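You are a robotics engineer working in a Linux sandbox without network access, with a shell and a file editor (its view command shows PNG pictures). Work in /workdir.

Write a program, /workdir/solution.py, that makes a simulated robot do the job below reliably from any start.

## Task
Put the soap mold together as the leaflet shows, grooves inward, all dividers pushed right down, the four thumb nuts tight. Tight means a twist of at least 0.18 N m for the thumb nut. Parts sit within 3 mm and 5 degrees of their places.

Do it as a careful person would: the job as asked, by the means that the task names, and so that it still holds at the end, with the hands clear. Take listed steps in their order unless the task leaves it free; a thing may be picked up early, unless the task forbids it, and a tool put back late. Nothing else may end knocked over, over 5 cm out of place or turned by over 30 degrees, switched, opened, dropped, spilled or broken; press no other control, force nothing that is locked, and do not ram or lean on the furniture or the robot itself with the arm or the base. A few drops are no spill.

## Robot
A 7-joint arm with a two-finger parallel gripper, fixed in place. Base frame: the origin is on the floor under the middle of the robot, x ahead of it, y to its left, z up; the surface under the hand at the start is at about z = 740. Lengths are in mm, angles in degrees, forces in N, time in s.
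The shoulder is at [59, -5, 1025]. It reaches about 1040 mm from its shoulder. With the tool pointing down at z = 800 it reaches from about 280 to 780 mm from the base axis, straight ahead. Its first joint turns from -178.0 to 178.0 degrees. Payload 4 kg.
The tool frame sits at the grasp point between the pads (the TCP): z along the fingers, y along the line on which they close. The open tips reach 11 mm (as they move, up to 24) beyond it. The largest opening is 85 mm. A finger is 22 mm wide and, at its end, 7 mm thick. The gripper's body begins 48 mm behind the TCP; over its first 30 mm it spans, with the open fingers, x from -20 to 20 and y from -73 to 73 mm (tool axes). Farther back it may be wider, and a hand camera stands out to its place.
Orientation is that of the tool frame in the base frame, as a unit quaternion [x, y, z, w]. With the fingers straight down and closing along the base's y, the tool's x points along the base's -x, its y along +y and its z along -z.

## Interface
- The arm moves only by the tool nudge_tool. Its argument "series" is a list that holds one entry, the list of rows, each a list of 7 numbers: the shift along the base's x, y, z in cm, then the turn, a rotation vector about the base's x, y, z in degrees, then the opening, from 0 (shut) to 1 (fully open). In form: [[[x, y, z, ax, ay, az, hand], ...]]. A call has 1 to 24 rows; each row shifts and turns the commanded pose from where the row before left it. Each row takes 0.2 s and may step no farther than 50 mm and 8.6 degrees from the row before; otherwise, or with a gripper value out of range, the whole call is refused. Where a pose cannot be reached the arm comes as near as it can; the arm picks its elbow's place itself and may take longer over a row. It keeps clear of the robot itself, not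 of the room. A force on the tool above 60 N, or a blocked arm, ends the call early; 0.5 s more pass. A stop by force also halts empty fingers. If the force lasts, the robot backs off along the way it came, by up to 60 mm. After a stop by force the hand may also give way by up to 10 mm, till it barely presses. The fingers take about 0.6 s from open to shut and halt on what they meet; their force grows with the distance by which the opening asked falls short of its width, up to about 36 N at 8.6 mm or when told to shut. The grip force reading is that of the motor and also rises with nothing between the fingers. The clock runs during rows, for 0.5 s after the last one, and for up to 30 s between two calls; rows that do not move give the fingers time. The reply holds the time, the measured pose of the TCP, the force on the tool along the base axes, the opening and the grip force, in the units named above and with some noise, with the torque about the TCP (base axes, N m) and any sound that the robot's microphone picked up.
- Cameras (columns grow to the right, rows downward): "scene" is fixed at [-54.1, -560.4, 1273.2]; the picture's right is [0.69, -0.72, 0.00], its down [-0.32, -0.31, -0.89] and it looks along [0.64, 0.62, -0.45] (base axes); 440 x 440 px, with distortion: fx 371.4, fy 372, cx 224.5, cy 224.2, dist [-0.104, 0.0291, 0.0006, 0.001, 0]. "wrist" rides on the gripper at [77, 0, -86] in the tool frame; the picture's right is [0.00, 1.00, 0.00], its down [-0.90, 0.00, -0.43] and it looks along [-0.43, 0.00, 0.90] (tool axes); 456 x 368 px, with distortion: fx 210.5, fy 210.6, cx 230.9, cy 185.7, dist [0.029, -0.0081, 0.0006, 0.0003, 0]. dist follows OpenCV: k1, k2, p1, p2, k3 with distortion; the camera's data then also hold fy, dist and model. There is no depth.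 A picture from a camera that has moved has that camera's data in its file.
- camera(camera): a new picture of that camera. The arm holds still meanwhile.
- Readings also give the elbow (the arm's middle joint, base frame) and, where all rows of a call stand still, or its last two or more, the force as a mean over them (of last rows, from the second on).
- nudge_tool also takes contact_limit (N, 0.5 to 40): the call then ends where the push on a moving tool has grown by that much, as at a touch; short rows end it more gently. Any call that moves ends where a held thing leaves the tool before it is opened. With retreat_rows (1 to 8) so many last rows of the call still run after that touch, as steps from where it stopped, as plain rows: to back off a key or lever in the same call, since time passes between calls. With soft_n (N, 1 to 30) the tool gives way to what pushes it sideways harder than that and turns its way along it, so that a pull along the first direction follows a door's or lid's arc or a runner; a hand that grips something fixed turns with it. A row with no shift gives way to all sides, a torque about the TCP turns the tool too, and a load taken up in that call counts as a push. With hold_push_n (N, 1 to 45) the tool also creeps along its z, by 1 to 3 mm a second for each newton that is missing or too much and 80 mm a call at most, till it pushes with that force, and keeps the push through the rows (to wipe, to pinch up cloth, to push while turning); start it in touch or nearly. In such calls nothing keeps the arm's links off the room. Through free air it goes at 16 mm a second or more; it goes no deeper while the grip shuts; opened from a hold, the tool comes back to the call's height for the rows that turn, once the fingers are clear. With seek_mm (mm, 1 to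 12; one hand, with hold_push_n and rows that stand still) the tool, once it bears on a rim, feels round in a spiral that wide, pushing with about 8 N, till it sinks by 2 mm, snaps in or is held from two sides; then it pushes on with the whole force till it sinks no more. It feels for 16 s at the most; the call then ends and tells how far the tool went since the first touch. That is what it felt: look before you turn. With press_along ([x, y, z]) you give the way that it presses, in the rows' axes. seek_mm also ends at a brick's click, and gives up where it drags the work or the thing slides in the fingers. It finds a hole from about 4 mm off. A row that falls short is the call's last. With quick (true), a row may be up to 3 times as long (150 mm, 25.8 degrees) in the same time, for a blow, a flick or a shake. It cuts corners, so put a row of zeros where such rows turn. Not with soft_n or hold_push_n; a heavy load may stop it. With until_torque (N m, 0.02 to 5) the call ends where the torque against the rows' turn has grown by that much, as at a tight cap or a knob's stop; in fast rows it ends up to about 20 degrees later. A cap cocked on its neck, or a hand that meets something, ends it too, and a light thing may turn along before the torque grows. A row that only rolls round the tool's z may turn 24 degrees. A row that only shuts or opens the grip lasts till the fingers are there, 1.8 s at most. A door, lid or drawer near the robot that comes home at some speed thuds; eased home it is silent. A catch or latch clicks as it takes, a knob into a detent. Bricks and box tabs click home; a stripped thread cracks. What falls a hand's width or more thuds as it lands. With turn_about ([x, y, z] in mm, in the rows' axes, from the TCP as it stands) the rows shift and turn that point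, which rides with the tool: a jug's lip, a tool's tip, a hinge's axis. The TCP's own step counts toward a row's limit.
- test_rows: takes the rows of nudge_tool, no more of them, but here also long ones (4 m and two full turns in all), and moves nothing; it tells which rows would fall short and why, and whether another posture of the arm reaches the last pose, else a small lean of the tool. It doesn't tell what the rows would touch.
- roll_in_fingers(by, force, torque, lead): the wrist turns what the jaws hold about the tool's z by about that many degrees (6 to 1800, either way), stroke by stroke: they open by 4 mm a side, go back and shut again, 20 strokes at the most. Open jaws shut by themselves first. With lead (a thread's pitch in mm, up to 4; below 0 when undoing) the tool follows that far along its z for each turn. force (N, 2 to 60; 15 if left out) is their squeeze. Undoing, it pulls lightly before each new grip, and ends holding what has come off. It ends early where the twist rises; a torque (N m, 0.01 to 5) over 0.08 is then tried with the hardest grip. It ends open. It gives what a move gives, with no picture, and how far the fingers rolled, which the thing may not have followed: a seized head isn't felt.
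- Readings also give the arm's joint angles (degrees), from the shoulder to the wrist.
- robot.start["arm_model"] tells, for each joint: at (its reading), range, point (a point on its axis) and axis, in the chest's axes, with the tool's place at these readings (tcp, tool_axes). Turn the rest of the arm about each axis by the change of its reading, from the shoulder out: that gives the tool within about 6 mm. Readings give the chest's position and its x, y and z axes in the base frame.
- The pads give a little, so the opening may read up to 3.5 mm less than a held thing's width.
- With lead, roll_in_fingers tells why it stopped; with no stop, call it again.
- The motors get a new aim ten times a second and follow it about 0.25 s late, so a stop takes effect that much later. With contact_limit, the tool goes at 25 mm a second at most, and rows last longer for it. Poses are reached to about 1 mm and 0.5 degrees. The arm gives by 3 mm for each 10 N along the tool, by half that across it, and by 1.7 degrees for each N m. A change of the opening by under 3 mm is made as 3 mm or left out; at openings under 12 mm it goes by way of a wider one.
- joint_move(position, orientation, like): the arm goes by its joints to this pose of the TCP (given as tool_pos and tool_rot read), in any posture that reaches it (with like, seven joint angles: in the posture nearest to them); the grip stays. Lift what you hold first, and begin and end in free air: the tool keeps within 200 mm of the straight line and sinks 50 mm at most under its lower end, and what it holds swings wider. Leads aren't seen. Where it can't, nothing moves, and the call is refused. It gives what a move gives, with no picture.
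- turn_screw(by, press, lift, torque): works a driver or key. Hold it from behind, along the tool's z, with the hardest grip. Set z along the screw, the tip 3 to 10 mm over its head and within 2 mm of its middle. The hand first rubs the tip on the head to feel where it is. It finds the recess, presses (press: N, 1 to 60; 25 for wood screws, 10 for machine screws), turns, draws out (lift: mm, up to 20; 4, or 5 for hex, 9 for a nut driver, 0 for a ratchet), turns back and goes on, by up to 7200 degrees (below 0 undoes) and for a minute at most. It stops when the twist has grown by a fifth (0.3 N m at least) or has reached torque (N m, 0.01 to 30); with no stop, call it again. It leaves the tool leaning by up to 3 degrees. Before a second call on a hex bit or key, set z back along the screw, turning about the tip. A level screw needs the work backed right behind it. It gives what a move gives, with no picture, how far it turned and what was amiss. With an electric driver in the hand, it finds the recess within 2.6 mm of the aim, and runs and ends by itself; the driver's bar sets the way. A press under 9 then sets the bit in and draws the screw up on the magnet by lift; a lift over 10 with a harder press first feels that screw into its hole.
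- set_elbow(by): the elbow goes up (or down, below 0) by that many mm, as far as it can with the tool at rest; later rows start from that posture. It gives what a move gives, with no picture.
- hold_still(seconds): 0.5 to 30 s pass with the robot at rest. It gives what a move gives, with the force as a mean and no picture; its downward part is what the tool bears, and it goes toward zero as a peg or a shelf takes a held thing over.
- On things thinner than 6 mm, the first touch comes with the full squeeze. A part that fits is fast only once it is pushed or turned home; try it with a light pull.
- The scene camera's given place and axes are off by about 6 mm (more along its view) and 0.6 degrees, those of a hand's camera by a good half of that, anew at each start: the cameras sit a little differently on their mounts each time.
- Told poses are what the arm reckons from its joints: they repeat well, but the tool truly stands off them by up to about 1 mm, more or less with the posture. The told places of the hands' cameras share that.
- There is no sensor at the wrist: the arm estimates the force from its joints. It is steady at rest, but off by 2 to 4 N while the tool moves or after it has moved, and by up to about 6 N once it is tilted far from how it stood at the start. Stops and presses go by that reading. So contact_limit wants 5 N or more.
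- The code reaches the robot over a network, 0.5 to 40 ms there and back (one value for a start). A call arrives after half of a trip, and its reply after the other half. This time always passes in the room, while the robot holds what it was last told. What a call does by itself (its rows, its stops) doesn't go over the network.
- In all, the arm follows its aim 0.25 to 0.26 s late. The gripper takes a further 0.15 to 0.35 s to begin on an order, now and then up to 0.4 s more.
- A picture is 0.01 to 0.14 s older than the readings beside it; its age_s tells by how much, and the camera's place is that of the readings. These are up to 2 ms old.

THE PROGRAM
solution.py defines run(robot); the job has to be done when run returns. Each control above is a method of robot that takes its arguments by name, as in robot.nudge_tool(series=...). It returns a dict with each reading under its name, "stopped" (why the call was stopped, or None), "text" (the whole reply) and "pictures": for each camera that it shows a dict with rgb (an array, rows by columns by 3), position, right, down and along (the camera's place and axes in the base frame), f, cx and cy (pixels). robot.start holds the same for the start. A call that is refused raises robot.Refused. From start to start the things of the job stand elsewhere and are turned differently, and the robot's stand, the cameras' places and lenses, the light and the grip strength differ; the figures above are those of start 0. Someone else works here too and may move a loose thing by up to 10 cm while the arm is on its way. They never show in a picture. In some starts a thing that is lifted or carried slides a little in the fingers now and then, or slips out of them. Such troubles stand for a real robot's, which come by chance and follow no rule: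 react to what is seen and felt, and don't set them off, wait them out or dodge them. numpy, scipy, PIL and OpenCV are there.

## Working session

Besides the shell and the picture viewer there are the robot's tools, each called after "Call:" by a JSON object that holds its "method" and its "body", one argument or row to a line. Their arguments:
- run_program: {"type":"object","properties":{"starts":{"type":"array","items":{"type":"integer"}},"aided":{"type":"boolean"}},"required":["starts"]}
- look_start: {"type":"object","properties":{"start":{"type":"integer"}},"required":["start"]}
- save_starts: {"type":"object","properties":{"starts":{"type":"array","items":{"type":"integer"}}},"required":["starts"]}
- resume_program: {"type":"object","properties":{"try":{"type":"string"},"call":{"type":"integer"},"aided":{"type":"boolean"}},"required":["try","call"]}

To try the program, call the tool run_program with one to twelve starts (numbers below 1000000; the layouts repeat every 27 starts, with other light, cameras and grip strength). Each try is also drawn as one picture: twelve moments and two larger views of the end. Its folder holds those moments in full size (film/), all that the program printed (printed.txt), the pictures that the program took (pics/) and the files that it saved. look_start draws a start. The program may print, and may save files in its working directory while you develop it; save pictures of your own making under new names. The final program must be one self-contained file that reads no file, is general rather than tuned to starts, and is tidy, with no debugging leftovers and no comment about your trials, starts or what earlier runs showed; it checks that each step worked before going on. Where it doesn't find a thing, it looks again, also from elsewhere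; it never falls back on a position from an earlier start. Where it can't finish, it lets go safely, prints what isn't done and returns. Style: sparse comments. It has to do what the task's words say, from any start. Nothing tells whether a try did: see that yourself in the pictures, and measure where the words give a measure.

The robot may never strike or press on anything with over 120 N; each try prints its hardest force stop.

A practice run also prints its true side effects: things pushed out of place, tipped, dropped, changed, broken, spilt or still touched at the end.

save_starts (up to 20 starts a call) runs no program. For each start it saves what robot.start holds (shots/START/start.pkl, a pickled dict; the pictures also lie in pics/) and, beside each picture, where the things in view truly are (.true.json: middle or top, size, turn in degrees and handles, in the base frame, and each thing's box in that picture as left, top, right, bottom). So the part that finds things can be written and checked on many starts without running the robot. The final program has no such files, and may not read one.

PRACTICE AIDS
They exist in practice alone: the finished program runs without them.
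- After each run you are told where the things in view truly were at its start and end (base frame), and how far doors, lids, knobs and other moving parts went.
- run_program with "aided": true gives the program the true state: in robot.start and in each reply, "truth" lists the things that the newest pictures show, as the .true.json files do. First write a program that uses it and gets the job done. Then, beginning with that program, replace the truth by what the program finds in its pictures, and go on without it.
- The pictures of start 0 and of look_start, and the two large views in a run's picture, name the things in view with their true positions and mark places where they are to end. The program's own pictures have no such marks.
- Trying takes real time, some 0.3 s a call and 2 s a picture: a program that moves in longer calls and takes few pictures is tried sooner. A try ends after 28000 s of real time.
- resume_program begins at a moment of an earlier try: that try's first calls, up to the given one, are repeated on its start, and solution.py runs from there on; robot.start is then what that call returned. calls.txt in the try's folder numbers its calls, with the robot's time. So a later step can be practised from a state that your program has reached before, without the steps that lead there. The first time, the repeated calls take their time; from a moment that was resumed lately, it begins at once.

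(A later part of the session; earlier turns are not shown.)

```bash
cd /workdir; cat src/40_arm.py src/45_grasp.py
```

```text
# ---------------------------------------------------------------- arm

DOWN = np.diag([1.0, -1.0, -1.0])
SHOULDER = np.array([60.0, 0.0, 1025.0])
UPPER_ARM, FOREARM, WRIST_TO_TCP = 420.8, 314.3, 309.5
FULL_OPENING, WRIST_BEND = 85.0, 112.0
ROW_UNITS = np.array([10, 10, 10, 1, 1, 1])
OUT_OF_REACH = 'the arm fell short'


class Trouble(Exception):
    """A step did not work."""


class Dropped(Trouble):
    """A part has left the fingers."""


def aim(p, side=0.0, lean=0.0):
    """A hand pose pointing down with its camera toward heading `side`, leaning toward the camera."""
    return pose(p, turn(Z * side) @ turn(-Y * lean) @ DOWN)


def wrist_of(T):
    return T[:3, 3] - WRIST_TO_TCP * T[:3, 2] - SHOULDER


def lean_and_roll(T):
    """The hand's lean as a rotation vector, and its roll measured from the arm's own heading."""
    axis = np.cross(-Z, T[:3, 2])
    lean = unit(axis) * np.degrees(np.arctan2(norm(axis), -T[2, 2]))
    return lean, wrap(heading(turn(-lean) @ T[:3, 0]) - heading(wrist_of(T)))


def elbow_angles(w):
    """The upper arm's angle from upright and the elbow's bend for this place of the wrist."""
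    d = min(norm(w), UPPER_ARM + FOREARM - 1)
    bend = 180 - np.degrees(np.arccos((UPPER_ARM ** 2 + FOREARM ** 2 - d * d) / (2 * UPPER_ARM * FOREARM)))
    lift = np.degrees(np.arccos((UPPER_ARM ** 2 + d * d - FOREARM ** 2) / (2 * UPPER_ARM * d)))
    return 90 - np.degrees(np.arcsin(w[2] / norm(w))) - lift, bend


def reachable(T, stretch=726.0):
    w = wrist_of(T)
    if not (255 < norm(w) < stretch and norm(w[:2]) > 150):
        return False
    slope = np.radians(sum(elbow_angles(w)))
    forearm = np.r_[np.sin(slope) * unit(w[:2]), np.cos(slope)]
    return forearm @ T[:3, 2] > np.cos(np.radians(WRIST_BEND)) and abs(lean_and_roll(T)[1]) < 160 - 50 * abs(T[2, 1])


def elbow_up(T):
    """Joint angles near those that reach T with the elbow on top."""
    w = wrist_of(T)
    (upper, bend), (lean, roll) = elbow_angles(w), lean_and_roll(T)
    return [float(a) for a in (heading(w), upper, 0, bend, 0, 180 - upper - bend - norm(lean), roll)]


def difference(A, B):
    return np.r_[B[:3, 3] - A[:3, 3], rotvec(B[:3, :3] @ A[:3, :3].T)]


def between(A, B, step, angle=8.0):
    """Poses from A to B, easing in and out; the wrist never rolls through its stop."""
    (lean_a, roll_a), (lean_b, roll_b) = lean_and_roll(A), lean_and_roll(B)
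    side_a, side_b = roll_a + heading(wrist_of(A)), roll_b + heading(wrist_of(B))
    size = max(norm(B[:3, 3] - A[:3, 3]) / step, (norm(lean_b - lean_a) + abs(side_b - side_a)) / angle)
    count = max(1, int(np.ceil(size)))
    paces = np.r_[0.5, np.ones(count - 1), 0.5] if count > 1 else np.ones(1)
    return [pose(A[:3, 3] + s * (B[:3, 3] - A[:3, 3]),
                 turn(lean_a + s * (lean_b - lean_a)) @ turn(Z * (side_a + s * (side_b - side_a))) @ DOWN)
            for s in np.cumsum(paces) / paces.sum()]


class Arm:
    def __init__(self, robot):
        self.robot, self.reading = robot, robot.start
        self.asked = FULL_OPENING
        self.aimed = self.T
        picture = robot.start['pictures']['wrist']
        u, _, vt = np.linalg.svd(np.array([picture[k] for k in ('right', 'down', 'along')], float).T)
        self.mount = inv(self.T) @ pose(picture['position'], u @ vt)

    @property
    def T(self):
        return pose(self.reading['tool_pos'], Rotation.from_quat(self.reading['tool_rot']).as_matrix())

    @property
    def opening(self):
        return self.reading['grip_width']

    @property
    def force(self):
        return np.array(self.reading['contact_force'])

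    def look(self):
        return View(self.robot.camera(camera='wrist')['pictures']['wrist'], self.T, self.opening, self.mount)

    def follow(self, path, **options):
        """Runs through these poses, one a row; tells why the arm was stopped, if it was."""
        for i in range(0, len(path), 24):
            rows = []
            for T in path[i:i + 24]:
                row = np.round(difference(self.aimed, T) / ROW_UNITS, 2)
                self.aimed = pose(self.aimed[:3, 3] + 10 * row[:3], turn(row[3:]) @ self.aimed[:3, :3])
                rows.append([float(v) for v in (*row, self.asked / FULL_OPENING)])
            self.reading = self.robot.nudge_tool(series=[rows], **options)
            stop = self.reading['stopped'] or ('out of reach' in self.reading['text'] and OUT_OF_REACH)
            if stop:
                self.aimed = self.T
                if 'left the tool' in stop:
                    raise Dropped('a part slipped out of the fingers')
                return stop
        return None

    def move(self, *goals, step=45.0, **options):
        path = [self.aimed]
        for goal in goals:
            path += between(path[-1], goal, step)
        return self.follow(path[1:], **options)

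    def slide(self, by, step=45.0, **options):
        return self.move(shifted(self.aimed, by), step=step, **options)

    def grip(self, opening):
        self.asked = float(np.clip(opening, 0, FULL_OPENING))
        self.follow([self.aimed])

    def spin(self, by):
        """Turns the hand on the spot, to the left as seen from above."""
        start = self.aimed
        return self.follow([start @ flat(0, 0, 0, -a) for a in np.linspace(0, by, int(abs(by) / 8) + 2)[1:]])

    def roll(self, by, torque):
        """Screws what is between the fingers and unwinds the wrist; gives the angle rolled and why it stopped."""
        self.reading = self.robot.roll_in_fingers(by=by, force=15, torque=torque, lead=float(np.sign(by)))
        self.aimed, self.asked = self.T, self.opening
        rolled, stop, wrist = (self.reading[key] for key in ('fingers rolled', 'stopped', 'joint angles'))
        log('  roll', by, rolled, stop, self.T[:3, 3], lean_and_roll(self.T)[1], wrist)  #DBG
        self.spin(np.clip(wrist[6], -100, 100) - wrist[6])
        return rolled, stop

    def unfold(self, T):
        """Goes to T by the joints, into the posture with the elbow on top."""
        self.reading = self.robot.joint_move(
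            position=[float(v) for v in T[:3, 3]], like=elbow_up(T),
            orientation=[float(v) for v in Rotation.from_matrix(T[:3, :3]).as_quat()])
        self.aimed = self.T if self.reading['stopped'] else T



# ---------------------------------------------------------------- grasps and viewpoints

FINGER_HALF_WIDTH = 11.0
# half width and thickness of a finger from this far behind its tip
FINGER_STEPS = ((FINGER_HALF_WIDTH, 7.5, 0), (8, 13, 5), (8, 19, 16), (8, 25, 28), (20, 32, 40))
TRAVEL_Z = 915.0
NUT_LEANS, SKEWS = (0, 15, 30, 45, 55, -15, -28), (0, 15, -15, 28, -28, 40, -40)
# the hand's pose in a part's frame before and after the pads have squared the part, and the opening that it needs
Grasp = namedtuple('Grasp', 'hand squared opening cost')


def hand_bulk(opening):
    s, y, tip = Shape('hand', 0, 0, 0), opening / 2, tip_length(opening) - 1
    for side, (half, thick, back) in product((-1, 1), FINGER_STEPS):
        s.box(-half, half, *sorted((side * y, side * (y + thick))), -80, tip - back)
    s.box(-20, 20, -55, 55, -80, -44)
    s.box(-46, 46, -46, 46, -200, -78)
    s.box(46, 98, -30, 30, -125, -70)
    return s


def clearance(hand, opening, parts):
    """How near the hand comes to the table and these parts."""
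    bulk = Part(hand_bulk(opening), hand)
    corners = apply(hand, [(b[i, 0], b[j, 1], b[1, 2]) for b in bulk.shape.boxes for i in (0, 1) for j in (0, 1)])
    near = [p for p in parts if gap(hand[:3, 3], p) < 130]
    return min([corners[:, 2].min() - TABLE_Z] + [gap(corners, p).min() for p in near]
               + [gap(apply(p.T, p.shape.points), bulk).min() for p in near])


def grasp(shape, offset, side, lean, depth, skew=0.0):
    """The hand's pose in the part's frame, with the lowest fingertip corner `depth` under its top."""
    a, tip = np.radians(lean), tip_length(shape.width) - 1
    z = shape.height - depth + tip * np.cos(a) + FINGER_HALF_WIDTH * abs(np.sin(a))
    back = np.tan(a) * (z - shape.height + depth / 2)
    return flat(0, 0, 0, side) @ flat(offset, 0, 0, skew) @ aim((-back, 0, z), 0, lean)


def top_grasps(shape, skews=(0,)):
    """Grasps of a standing part; fingers that come askew turn it as they shut."""
    offsets = {SIDE: (35, 0, -35), BATTEN: (0, -30, 30, -55, 55)}.get(shape, (0,))
    depths = (8.5, 7, 5.5, 4) if shape is BATTEN else (32, 26, 20)
    leans = (0, 10, 20, -10) if shape is CROSS else (0, 10, 20, 30, 40, 50, -10, -20)
    for side, lean, offset, depth, skew in product((0, 180), leans, offsets, depths, skews):
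        cost = abs(lean) * (1 if lean > 0 else 2) + 0.3 * abs(offset - offsets[0]) + 40 * (1 - depth / depths[0]) + abs(skew)
        a = np.radians(abs(skew))
        yield Grasp(grasp(shape, offset, side, lean, depth, skew), grasp(shape, offset, side, lean, depth),
                    (shape.width + 2 * FINGER_HALF_WIDTH * np.sin(a)) / np.cos(a), cost)


def face_grasps(part):
    """Grasps of a fallen part by its faces; fingers that come more steeply raise its top as they shut."""
    shape = part.shape
    for side, lean, offset, depth, cant in product((0, 180), (0, 25, -25), (0, 20, -20, 35, -35, 50, -50), (24, 15), (0, 12, 24)):
        G = grasp(shape, offset, side, lean, depth)
        yield Grasp(pose(R=turn(-X * np.copysign(cant, part.T[2, 1]))) @ G, G,
                    shape.width + 2 * shape.height * np.sin(np.radians(cant)),
                    0.6 * abs(lean) + 0.3 * abs(offset) + 2 * (24 - depth) + cant)


def edge_grasps(part):
    """Grasps of a lying part from above, by its long edges."""
    shape, size = part.shape, (0, part.shape.width, part.shape.height)
    up = unit(part.T[2, :3] * [0, 1, 1])
    if abs(up[2]) > 0.55:
        return
    frame = pose(Z * shape.height / 2, np.c_[X, np.cross(up, X), up])
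    span, height = np.abs(frame[:3, 1:3].T) @ size
    far = 70 if shape is SIDE else shape.length / 2 - 20
    for side, lean, offset in product((0, 180), (0, 15, 30, -15), np.linspace(-far, far, 7)):
        G = frame @ flat(0, 0, -height / 2) @ grasp(Shape(shape.name, shape.length, span, height), offset, side, lean, height - 3)
        yield Grasp(G, G, span, 2 * abs(lean) + 0.2 * abs(offset))


def laid_flat(part):
    """The part's pose on a level place, with the face up that is up now and its top toward -y."""
    shape = part.shape
    return pose(Z * shape.width / 2, turn(X * 90)) @ flat(0, 0, -shape.height / 2, 180 * (part.T[2, 1] < 0))


def span_of(shape, G):
    """A part's size between the pads."""
    return float(np.abs(G[:3, 1]) @ (shape.length, shape.width, shape.height))


def way_out(part, hand):
    """The way in which open fingers come off a part."""
    out = unit(np.cross(part.T[:3, 0], hand[:3, 1]))
    return Z if part.shape is NUT else -np.sign(out @ hand[:3, 2]) * out


def nut_grasp(nut, way, lean, depth):
    """The hand around a nut's head, with the lowest fingertip corner `depth` under the head's middle."""
    a, sign = np.radians(abs(lean)) + 1e-6, np.copysign(1, lean)
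    ahead = sign * (min(5 / np.tan(a), 2 * FINGER_HALF_WIDTH * np.cos(a)) - 5 * np.tan(a)) / 2
    corner = apply(nut.T, Z * (COLLAR_H + NUT_H) / 2) - turn(Z * way) @ (ahead, 0, depth)
    return aim(corner, way, lean) @ flat(sign * FINGER_HALF_WIDTH, 0, 1 - tip_length(NUT.width))


def unrest(grip, lean):
    """How far from upright a held nut comes to lie if let go with this lean; on its rim is halfway."""
    tilt = tilt_of(aim((0, 0, 0), 0, lean) @ grip)
    return (tilt if tilt < 58 else 100 + 4 * abs(tilt - 92)) + 0.2 * abs(lean)


def raised(T, z):
    """T lifted to z, and drawn toward the robot as far as the arm's reach demands."""
    T = shifted(T, Z * max(0.0, z - T[2, 3]))
    while norm(wrist_of(T)) > 724:
        T = shifted(T, -5 * unit(wrist_of(T) * [1, 1, 0]))
    return T


def vantage(point, eye_z, mount, leans=(25, 35, 15, 45, 5, 55, -5)):
    """A hand pose from which the camera, at height eye_z, sees the point clear of the fingers."""
    side = 0.6 * heading(point)
    for lean in leans:
        eye = np.r_[point[:2], eye_z] - (eye_z - point[2]) * np.tan(np.radians(lean - 14)) * (turn(Z * side) @ X)
        T = aim((0, 0, 0), side, lean)
        T = shifted(T, eye - T[:3, :3] @ mount[:3, 3])
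        if reachable(T):
            return T
    if norm(point[:2]) > 500:
        return raised(aim(np.r_[point[:2], eye_z - 110], side, max(leans)), 0)
    return aim(np.r_[360 * unit(point[:2]), eye_z - 90], side)
```

```bash
cd /workdir; sed -n 1,480p src/50_job.py
```

```text
# ---------------------------------------------------------------- the mold

class Seat:
    """Where a part belongs on the base.

    rims are the heights over that at which its tips, `tip` from its middle, must find an opening; rest is
    a place beside the seat where it can be pressed level; lead keeps a tip off the bottom of its groove.
    """

    def __init__(self, shape, place, rest, rims, tip=0.0, lead=0.0):
        self.shape, self.T, self.rest, self.rims, self.tip, self.lead = shape, flat(*place), rest, rims, tip, lead
        self.part = None


def seats():
    top, both = BASE_H + WALL_H, (-1, 1)
    return ([Seat(SIDE, (0, s * STUD_Y, BASE_H, 90 + 90 * s), (12, 0, STUD_TOP - BASE_H), STUD_STEPS - BASE_H, STUD_X)
             for s in both]
            + [Seat(END, (s * END_X, 0, BASE_H, 90 * s), (0, 13, WALL_H), [WALL_H], END.length / 2, 2.0) for s in both]
            + [Seat(LONG, (0, -s * LONG_Y, BASE_H, 90 + 90 * s), (0, STUD_Y - LONG_Y, WALL_H), [WALL_H], LONG.length / 2, 1.5)
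               for s in both]
            + [Seat(CROSS, (s * CROSS_X, 0, BASE_H, 90), (6, 12, WALL_H), [WALL_H], CROSS.length / 2, 0.5) for s in (0, -1, 1)]
            + [Seat(BATTEN, (s * STUD_X, 0, top, 90), (0, 65 * s, 0), STUD_STEPS - top, STUD_Y) for s in both]
            + [Seat(NUT, (x, y, top + BATTEN_H), (0, -0.45 * y, 0), [NUT_H]) for x, y in (STUDS[i] for i in (0, 3, 1, 2))])


# offsets (along the part, away from the blocked tip; across it) that are tried in turn
GROOVE_FEELERS = [(0, 0), (0.8, 0.5), (0.8, -0.5), (1.8, 0), (1, 2), (1, -2), (2.8, 0.5), (2.2, -2), (2.2, 2), (-1, 0), (3.8, 0)]
HOLE_FEELERS = [(0, 0)] + [(r * np.cos(a), r * np.sin(a)) for r, count, first in ((1.3, 6, 0), (2.4, 6, 0.5), (2.6, 6, 0), (3.6, 12, 0.5))
                           for a in (np.argsort(np.arange(count) % 2, kind='stable') + first) * 2 * np.pi / count]
WIGGLES = [(0, 0)] + [(s * b, s * a) for b, a in ((0, 0.6), (0.7, 0), (0, 1.2), (0.7, 0.9), (0.7, -0.9), (1.4, 0))
                      for s in (1, -1)]
# offsets through which a tip is swung on a rim until it drops in
GROOVE_SWING = [(0.7, 1.3), (-0.7, 1.3), (-0.7, -1.3), (0.7, -1.3)]
HOLE_SWING = [(along, way * across) for along, way in ((0, 1), (1.1, -1), (-1.1, 1)) for across in (-3.5, 0, 3.5)]
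THREAD_H = 6.0
TORQUE = 0.3


def headroom(shape):
    """The clearance under a carried part that allows for its sliding down in the fingers."""
    return min(shape.height, 32) + 12


class Job:
    def __init__(self, robot):
        self.arm, self.seats = Arm(robot), seats()
        self.board = self.base = None
        self.held = self.grip = self.full_grip = self.span = self.origin = None
        self.loose, self.views, self.surveys, self.white = [], [], 0, np.ones(3, np.float32)
        self.homes, self.attempt, self.random = {}, 0, np.random.default_rng(0)

    @property
    def placed(self):
        return [s.part for s in self.seats if s.part]

    @property
    def scene(self):
        return [self.base] + self.placed + self.loose

    def whim(self):
        """A chance cost, so that a step that failed is not done in the same way again."""
        return self.random.uniform(0, 15 * self.attempt)

    def obstacles(self, but=None):
        return [Part(BOARD, self.board), Part(RACKS, self.board), Part(POSTS, self.base.T)] + [
            p for p in self.scene if p is not but]

    def floor(self, xy):
        """The height of the table, the board or the mold at this place."""
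        tops = [TABLE_Z]
        for part in [Part(BOARD, self.board), self.base] + self.placed:
            local, boxes = apply(inv(part.T), (*xy, 0))[:2], part.shape.boxes
            tops += list(part.T[2, 3] + boxes[((boxes[:, 0, :2] < local) & (local < boxes[:, 1, :2])).all(1), 1, 2])
        return max(tops)

    # ------------------------------------------------------------ moving and looking

    def go(self, T, z=TRAVEL_Z):
        """To T, over everything on the table."""
        arm, here = self.arm, self.arm.aimed
        z += 55 * max(abs(here[2, 1]), abs(T[2, 1]))
        near = norm((T - here)[:2, 3]) < 15 and norm(difference(here, T)[3:]) < 8
        stop = arm.move(*([] if near else [raised(A, z) for A in (here, T) if A[2, 3] < z - 1]), T)
        if stop == OUT_OF_REACH:
            arm.move(raised(arm.aimed, z + 60))
            arm.unfold(raised(T, z + 60))
            stop = arm.move(T)
        if not stop and norm((arm.T - T)[:3, 3]) > 3:
            log('   LAG', difference(arm.T, T))  #DBG
            arm.follow([T] * 3)
            arm.aimed = arm.T
            stop = arm.move(T)
        if stop:
            raise Trouble('the arm was stopped on its way')
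        self.check_held()

    def look_at(self, point, eye_z=1000.0):
        if self.board is not None:
            point = apply(self.board, np.clip(apply(inv(self.board), point), (-480, -250, 0), (540, 130, 100)))
        if self.held:
            self.go(vantage(point, eye_z + 70, self.arm.mount, (10, 0)))
        else:
            self.arm.asked = FULL_OPENING
            self.go(vantage(point, eye_z, self.arm.mount))
        return self.look()

    def look(self):
        view = self.arm.look()
        view.soft *= self.white
        if self.held:
            self.held.T = view.hand @ self.grip
            view.carried = [Part(self.held.shape, self.held.T)]
        keep_view(view)  #DBG
        return view

    def find_base(self):
        """Finds the base, and corrects the camera's mount and colours on it."""
        arm = self.arm
        arm.unfold(aim((500, 80, 1020), 0, 25))
        views = [self.look()]
        for y in (None, -150, 330):
            if y is not None:
                views.append(self.look_at(np.array([650, y, BOARD_Z]), 1120))
            bases = []
            for x, y, yaw in Plan(views, BASE, BOARD_Z + BASE_H, WORK_AREA).rectangles(*LINER, 3):
                bases.append(Part(BASE, flat(x, y, BOARD_Z, yaw - 180)))
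                fit(views, bases[-1:], (10, 10, 6, 0.5, 0.5, 5), view_error=FIXED)
                log('    cand', describe(bases[-1]))  #DBG
            self.base = max(bases, key=lambda p: p.support, default=None)
            if self.base and self.base.support > 0.5:
                break
        else:
            raise Trouble('the base is not in sight')
        centre = self.base.T[:3, 3] * [1, 1, 0]
        self.base.T = flat(*centre[:2], BOARD_Z, yaw_of(self.base.T))
        for offset, side, lean in (((-90, -170, 930), 0, 15), ((-30, -50, 895), 100, 0), ((-100, 0, 900), 0, 30),
                                   ((-40, 0, 885), 0, 0), ((-30, 50, 895), -100, 0), ((-90, 170, 930), 0, 15)):
            self.go(raised(aim(centre + offset, side, lean), 0), 880)
            views.append(self.look())
        before = arm.mount.copy()  #DBG
        fit(views, [self.base], (20, 20, 0.2, 0.05, 0.05, 10), reaches=(10, 7, 4, 3, 2, 1.5, 1.5),
            mount_error=(4, 4, 4, 0.4, 0.4, 0.4))
        log('base', describe(self.base), 'mount', untwist(inv(before) @ arm.mount))  #DBG
        if self.base.support < 0.55:
            raise Trouble('the base could not be measured')
        self.base.T = flat(*self.base.T[:3, 3], yaw_of(self.base.T))
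        liner = apply(self.base.T, [(x, y, BASE_H) for x in (-70, 0, 70) for y in (-50, 0, 50)])
        self.white = 220 / np.median(np.vstack([v.colours(liner, []) for v in views]), axis=0).astype(np.float32)
        for view in views:
            view.soft *= self.white
        self.views = views

    def missing(self, shape):
        return sum(s.shape is shape and not s.part for s in self.seats) - sum(p.shape is shape for p in self.loose)

    def survey(self):
        """Looks over the whole table, each time from other places, for the parts that are missing."""
        anchor = flat(*apply(self.base.T, (0, -35, 0))[:2], BOARD_Z, -90) if self.board is None else self.board
        dx, dy = ((0, 0), (45, 60), (-45, -50), (0, 100))[self.surveys % 4]
        views = [] if self.surveys else self.views
        self.surveys += 1
        for x, y in ((215, 0), (410, 30), (110, -135), (-110, -135), (-235, -40), (-400, 30), (-260, 70)):
            views.append(self.look_at(apply(anchor, (x + dx, y + dy, 20)), 1040))
        if self.surveys > 1:
            views += self.mold_views()
        for shape in (END, LONG, CROSS, SIDE, BATTEN, NUT):
            if shape is SIDE and self.board is None:
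                self.board = self.board_under_racks()
                if self.board is None:
                    return
            if self.missing(shape) > 0:
                self.loose += find(shape, views, self.table_area(), self.scene, self.floor, self.missing(shape), self.surveys > 1)
        for p in self.loose:  #DBG
            log('  loose', describe(p))  #DBG

    def find_dropped(self, shape, point):
        views = [self.look_at(np.r_[point[:2] + offset, 770], 1030) for offset in ((0, -60), (50, 0), (0, 60), (-50, 0))]
        found = find(shape, views, self.table_area(point, 220), self.scene, self.floor, 1, True)
        self.loose += found
        log('  DROPPED', point, *map(describe, found))  #DBG

    def table_area(self, point=SHOULDER, reach=1000):
        """The part of the table that lies within this reach of a point."""
        if self.board is None:
            return WORK_AREA
        corners = np.sort(apply(self.board, [(x, y, 0) for x in TABLE_AREA[::2] for y in TABLE_AREA[1::2]])[:, :2], axis=0)
        low, high = corners[:2].mean(0), corners[2:].mean(0)
        return np.clip(around(np.clip(point[:2], low, high), reach), [*low, *low], [*high, *high])

    def board_under_racks(self):
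        boards = [flat(*p.T[:2, 3], BOARD_Z, wrap(2 * yaw_of(p.T)) / 2 - 90) @ flat(-slot, 0, 0)
                  for p in self.loose for slot in RACK_SLOTS[p.shape.name]]

        def misfit(T):
            return sum(min(20, *(norm(apply(T, (x, 0, 0))[:2] - p.T[:2, 3]) for x in RACK_SLOTS[p.shape.name]))
                       for p in self.loose)
        return min(boards, key=misfit) if len(self.loose) > 2 else None

    def shift_mold(self, T):
        change = flat(*T[:2, 3], BOARD_Z, yaw_of(T)) @ inv(self.base.T)
        for part in [self.base] + self.placed:
            part.T = change @ part.T

    def drawn_mold(self):
        """The mold so far as one rigid part, with everything exactly in its seat."""
        return merged([self.base] + [Part(s.shape, self.base.T @ s.T) for s in self.seats if s.part])

    def track_mold(self, views, start=None):
        """Corrects the mold's pose as a whole; tells whether the views bear it out."""
        mold = self.drawn_mold()
        if start is not None:
            mold.T = start
        fit(views, [mold], (5, 5, 0.1, 0.05, 0.05, 2), self.loose, (4, 2.5, 1.5, 1.5))
        log('  track', describe(mold), 'moved', untwist(inv(self.base.T) @ mold.T))  #DBG
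        if mold.support > 0.5:
            self.shift_mold(mold.T)
        return mold.support > 0.5

    def search_mold(self, views):
        """Finds the mold anew, by its liner or by the top of a side."""
        area, starts = around(self.base.T[:2, 3], 240), []
        if self.seats[0].part:
            for x, y, yaw in Plan(views, SIDE, BOARD_Z + BASE_H + WALL_H, area).rectangles(SIDE.length, SIDE.width, 4):
                starts += [flat(x, y, BOARD_Z, yaw - 180) @ flat(0, s * STUD_Y, 0) for s in (-1, 1)]
        for x, y, yaw in Plan(views, BASE, BOARD_Z + BASE_H, area).rectangles(*LINER, 2):
            starts.append(flat(x, y, BOARD_Z, yaw - 180))
        molds = [Part(self.drawn_mold().shape, T) for T in starts]
        for mold in molds:
            fit(views, [mold], (10, 10, 0.5, 0.05, 0.05, 4), reaches=(6, 4, 2.5, 1.5), view_error=FIXED)
            log('    cand', describe(mold))  #DBG
        return bool(molds) and self.track_mold(views, max(molds, key=lambda p: p.support).T)

    def mold_views(self, spread=60, eye_z=1000):
        points = [apply(self.base.T, (x, -10, 60)) for x in (-spread, spread)]
        return [self.look_at(p, eye_z) for p in sorted(points, key=lambda p: norm(p - self.arm.aimed[:3, 3]))]

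    def check_mold(self):
        """Measures the mold and each part in it."""
        for spread, eye_z in ((60, 1000), (130, 1060), (30, 1120)):
            views = self.mold_views(spread, eye_z)
            if self.track_mold(views):
                break
            if self.search_mold(views):
                views = self.mold_views()
                if self.track_mold(views):
                    break
        else:
            raise Trouble('the mold is not in sight')
        for seat in self.seats:
            if seat.part:
                seat.part.T = self.base.T @ seat.T
        fit(views, [self.base] + self.placed, [(1, 1, 0.1, 0, 0, 0.3)] + [
            (1, 0.7, 1.5, 0.7, 0.5 * (p.shape is not NUT), 0.3 * (p.shape is not NUT)) for p in self.placed],
            self.loose, (3, 2, 1.5, 1.5))
        log('   base', describe(self.base))  #DBG
        log('   high', *['%.1f/%.2f' % (self.excess(s), s.part.support) for s in self.seats if s.part])  #DBG
        return views

    def excess(self, seat):
        """How far the higher tip of a placed part stands above its seat."""
        T = inv(self.base.T @ seat.T) @ seat.part.T
        return T[2, 3] + abs(T[2, 0]) * seat.shape.length / 2

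    def mold_stayed(self, view):
        mold = merged([self.base] + self.placed)
        fit([view], [mold], (5, 5, 0.1, 0.05, 0.05, 2), self.loose, view_error=2 * VIEW_ERROR)
        moved = untwist(inv(self.base.T) @ mold.T)
        log('  stayed', describe(mold), 'moved', moved)  #DBG
        return mold.support > 0.4 and norm(moved[:2]) < 3.5 and abs(moved[5]) < 1

    def inspect(self, part):
        """Measures a loose part from close by; it may have been moved."""
        self.loose.remove(part)
        shape = part.shape
        for eye_z in (985, 985, 1060, 985):
            along, across = (turn(Z * yaw_of(part.T)) * (0.15 * shape.length, 35, 0)).T[:2]
            if shape is NUT:
                along, across = X * 15, Y * 50
            points = [middle(part) + s * (along + across) for s in (-1, 1)]
            views = [self.look_at(p, eye_z) for p in sorted(points, key=lambda p: norm(p - self.arm.aimed[:3, 3]))]
            near = refine(part, views, self.scene, self.floor)
            log('  near', describe(near))  #DBG
            if near.support < 0.75:
                others = find(shape, views, self.table_area(middle(part), 140), self.scene, self.floor, 1, fallen(part))
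                near = others[0] if others and others[0].support > near.support + 0.05 else near
            if credible(near, self.scene):
                settled, part = norm(middle(near) - middle(part)) < 40 and eye_z < 1000, near
                if settled and part.support > 0.52:
                    self.loose.append(part)
                    self.level(part, views)
                    return part, views
        raise Trouble(f'the {shape.name} is not where it was')

    def level(self, part, views):
        """Measures a part that stands squarely on the board or the table with that known."""
        floor = self.floor(middle(part)[:2])
        if tilt_of(part.T) < {NUT: 8, BATTEN: 1.5}.get(part.shape, 2) and abs(part.T[2, 3] - floor) < 3.5:
            part.T = flat(*middle(part)[:2], floor, yaw_of(part.T))
            part.slack = (4, 4, 0.3, 0.05, 0.05, 2 * (part.shape is not NUT))
        fit(views, [part], part.slack, self.scene, (2.5, 1.5, 1.5))
        log('  level', describe(part), part.slack[2])  #DBG

    # ------------------------------------------------------------ picking and laying down

    def has_room(self, hand):
        """Whether the hand and the wrist stay over the table."""
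        ends = apply(inv(self.board), apply(hand, [(0, 0, 0), (0, 0, -WRIST_TO_TCP)]))
        return ends[:, 0].min() > TABLE_AREA[0] + 35 and ends[:, 0].max() < TABLE_AREA[2] and ends[:, 1].max() < TABLE_AREA[3]

    def plan_grasp(self, part, grasps, goals=()):
        """The best of these grasps that is clear and also serves at one of the goals, and that goal."""
        options = []
        for G, goal in product(grasps, goals or [None]):
            ends = [part.T @ G.hand] + ([goal @ G.squared] if goals else [])
            if all(reachable(shifted(T, Z * z)) for T, top in zip(ends, (45, 90)) for z in (0, top)) and self.has_room(ends[0]):
                strain = sum(0.1 * abs(lean_and_roll(T)[1]) + max(0, norm(wrist_of(T)) - 705) for T in ends)
                options.append((G.cost + strain + self.whim(), G, goal))
        others, studs = self.obstacles(part), [Part(POSTS, self.base.T)]
        for _, G, goal in sorted(options, key=lambda o: o[0]):
            hand, span = part.T @ G.hand, span_of(part.shape, G.squared)
            if goals and (clearance(goal @ G.squared, span + 12, studs) < 4 if goal[2, 2] > 0.5
                          else clearance(goal @ G.squared, span + 12, others) < 2):
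                continue
            for opening in G.opening + np.array([16, 9]):
                way = [(hand, o) for o in np.linspace(opening, span, 3)]
                if fallen(part):
                    out = way_out(part, hand)
                    way += [(shifted(hand, 22 * out), opening)] + [(shifted(hand, 45 * out + Z * z), max(opening, 50)) for z in (0, 40)]
                if all(clearance(T, o, others) > 0.7 for T, o in way):
                    return G._replace(opening=opening), goal
        return None, None

    def rack_places(self, shape):
        return [self.homes[shape], self.homes[shape] @ HALF_TURN] if shape in self.homes else []

    def perches(self, part):
        """Poses flat across the near side's top from which a part can be taken by its faces."""
        studs = apply(self.base.T, [(x, y, BASE_H + WALL_H + 2) for x, y in STUDS])
        for x, yaw in product((80, 40, 0), (60, -60, 90, -90)):
            perch = Part(part.shape, self.base.T @ flat(np.copysign(x, yaw), -STUD_Y, BASE_H + WALL_H, yaw) @ laid_flat(part))
            if gap(studs, perch).min() > 11 and self.plan_grasp(perch, face_grasps(perch), self.rack_places(part.shape))[0]:
                yield perch.T

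    def plan_nut_grasp(self, nut):
        """A grasp from which the nut can be turned upright, or halfway there."""
        axis, options = nut.T[:3, 2], []
        ways = range(-90, 91, 15) if abs(axis[2]) > 0.99 else heading(axis) + np.array([0, 180])
        for way, lean in product(ways, NUT_LEANS):
            cost = min(unrest(inv(aim((0, 0, 0), way, lean)) @ nut.T, then) for then in NUT_LEANS) + 0.8 * abs(lean)
            for opening, depth in product((42, 37), (9, 6, 4.5, 3, 1.5)):
                T = nut_grasp(nut, way, lean, depth)
                if reachable(T) and reachable(shifted(T, Z * 45)) and self.has_room(T):
                    fit_cost = 0.1 * abs(wrap(way)) + 3 * abs(depth - 6 - abs(lean) / 15) - opening
                    options.append((cost + fit_cost + self.whim() / 3, T, opening))
        others = self.obstacles(nut)
        for _, T, opening in sorted(options, key=lambda o: o[0]):
            if clearance(T, opening, others) > 1.7:
                along = unit(np.cross(axis, T[:3, 1]))
                nut.T = pose(nut.T[:3, 3], np.c_[along, np.cross(axis, along), axis])
                nut.slack = nut.slack if axis[2] > 0.99 else (2, 2, 2, 2, 2, 0)
                return Grasp(inv(nut.T) @ T, inv(nut.T) @ T, opening, 0)
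        return None

    def pick(self, part, views, G):
        arm, shape = self.arm, part.shape
        out, span = way_out(part, part.T @ G.hand), span_of(shape, G.squared)
        by_edges, exact = abs(G.squared[2, 1]) > 0.5, np.allclose(G.hand, G.squared) and not fallen(part)
        arm.asked = max(G.opening, 50)
        self.go(shifted(part.T @ G.hand, 45 * out))
        view, again = self.look(), Part(shape, part.T)
        fit([view], [again], (2, 2, 0.5, 0.2, 0.2, 0.5), [p for p in self.scene if p is not part], (4, 2.5, 1.5), FIXED)
        log('  above', describe(again))  #DBG
        if again.support < min(0.5, 0.6 * part.support) and not fallen(part):
            raise Trouble(f'the {shape.name} is not where it was')
        fit(views + [view], [part], part.slack, self.scene, (3, 2, 1.5))
        part.T = arm.T @ inv(view.hand) @ part.T
        log('  found', describe(part))  #DBG
        arm.grip(G.opening)
        goal = part.T @ G.hand
        blocked = arm.move(shifted(goal, 36 * out), goal, step=12, contact_limit=12)
        if not blocked:
            if by_edges and arm.slide(-6 * out, step=3, contact_limit=6):
                arm.slide(1.5 * out)
            arm.grip(0)
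        rep(arm, '  gripped', goal)  #DBG
        if blocked or not span - 4.2 < arm.opening < (span + 2.2 if exact else G.opening - 5):
            arm.grip(G.opening)
            arm.move(shifted(goal, 45 * out), step=15)
            raise Trouble(f'the fingers did not get hold of the {shape.name}')
        self.loose.remove(part)
        self.held, self.origin, self.full_grip, self.span = part, part.T, inv(G.squared), span
        if shape.name in RACK_SLOTS and not fallen(part) and part.T[2, 3] < BOARD_Z + 4:
            self.homes[shape] = flat(*part.T[:2, 3], BOARD_Z, yaw_of(part.T))
        # the pads square the part and set it in the middle; only in their plane is it as it was seen
        self.grip = twist(untwist(inv(arm.T) @ goal) * (1, 0, 1, 0, 1, 0)) @ self.full_grip
        arm.slide(Z * 45, step=15)
        self.check_held()
        if fallen(part) and not by_edges:
            self.go(raised(flat(*part.T[:2, 3], TRAVEL_Z, yaw_of(part.T)) @ G.squared, 0))

    def check_held(self):
        if self.held and self.arm.opening < max(1.5, self.span - 5):
            raise Dropped('a part slipped out of the fingers')

    def release(self, rise=50):
        arm, part = self.arm, self.held
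        arm.slide(Z * max(0.0, arm.T[2, 3] - arm.aimed[2, 3] - 1))
        part.T, self.held = arm.T @ self.grip, None
        arm.grip(arm.opening + 12)
        arm.move(raised(arm.aimed, arm.aimed[2, 3] + rise), step=20)
        return part

    def free_places(self, shape, near, others):
        """Poses on the board with room for this shape and the fingers, the best first."""
        deep = int(170 - max(30, 0.4 * shape.length))
        spots = apply(self.board, [(x, y, 0) for x in range(-410, 411, 10) for y in range(-deep, min(deep, 100) + 1, 10)])
        spine = np.linspace(-0.5, 0.5, 9)[:, None] * (shape.length - shape.width) * self.board[:3, 1] + Z * 8
        room = np.min([gap(spots[:, None] + spine, p).min(1) + 10 * (p.shape is RACKS)
                       for p in others if p.shape is not BOARD], axis=0) - shape.width / 2
        cost = np.linalg.norm(spots - near, axis=1) + 40 * np.maximum(0, 35 - room)
        return [flat(*spots[i], yaw_of(self.board) + 90) for i in np.argsort(cost) if room[i] > 12]

    def lay_down(self, place, slot=None):
        """Lowers the held part on to a place, or feels it into a rack's slot."""
        arm, shape = self.arm, self.held.shape
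        self.go(shifted(place, Z * headroom(shape)) @ inv(self.grip))
        if not (slot and self.feel_in(slot, place, 0)):
            arm.slide(-Z * (self.height_over(place) + 6), step=5, contact_limit=7)
        rep(arm, '  laid down', place @ inv(self.grip))  #DBG
        part = self.release(headroom(shape) + 6)
        part.T = place
        self.loose.append(part)

    def handiest(self, places):
        """Of these poses for the held part, the one that suits the wrist best."""
        return min(places, key=lambda T: (not reachable(T @ inv(self.grip)), abs(lean_and_roll(T @ inv(self.grip))[1])))

    def put_back(self, near=None, keep_clear=()):
        """Frees the hand: the held part goes back to its rack, or on to a free place."""
        shape, near = self.held.shape, self.origin[:3, 3] if near is None else near
        if shape is not NUT and abs(self.grip[1, 2]) > 0.5:
            return self.lay_down(self.origin)
        if shape in self.homes:
            self.straighten()
            return self.lay_down(self.handiest(self.rack_places(shape)), Seat(shape, (0, 0, 0), None, [RAIL_H], 64))
        turns, others = [pose(), HALF_TURN], self.obstacles() + list(keep_clear)
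        if shape is NUT:
            hand = aim((0, 0, 0), 0, min(NUT_LEANS, key=lambda lean: unrest(self.grip, lean)))
            nut = hand @ self.grip
            lowest = min(apply(nut, NUT.points)[:, 2].min(),
                         apply(hand, [(x, 0, tip_length(NUT.width)) for x in (-11, 11)])[:, 2].min() - 1)
            nut = shifted(nut, -np.r_[apply(nut, Z * NUT_H / 2)[:2], lowest])
            turns = [flat(0, 0, 0, way) @ nut for way in (0, 40, -40)]
            log('  lay nut', tilt_of(nut), tilt_of(hand))  #DBG
        for place in self.free_places(shape, near, others):
            for T in (place @ R for R in turns):
                hand = T @ inv(self.grip)
                if (all(reachable(shifted(hand, Z * z), 705) for z in (0, 110))
                        and clearance(shifted(hand, Z * 4), shape.width + 12, others) > 3):
                    return self.lay_down(T)
        self.lay_down(self.origin)

    def graspable(self, part):
        if part.shape is NUT:
            return bool(self.plan_nut_grasp(part))
        upright = part.shape is BATTEN or not fallen(part)
        return bool(self.plan_grasp(part, top_grasps(part.shape) if upright else [*face_grasps(part), *edge_grasps(part)])[0])

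    def plan_push(self, part):
        """The shut hand behind the part, and the shift that brings the part to where it can be grasped."""
        others, start, options = self.obstacles(part), part.T, []
        for angle, aside in product(range(0, 360, 45 if part.shape is NUT else 90), (0, 0.35, -0.35)):
            if aside and (angle % 180 == 0 or part.shape is NUT):
                continue
            frame = flat(*middle(part)[:2], 0, yaw_of(start) + angle) @ flat(0, aside * part.shape.length, 0)
            points = apply(inv(frame) @ start, part.shape.points)
            points = points[np.abs(points[:, 1]) < 25]
```

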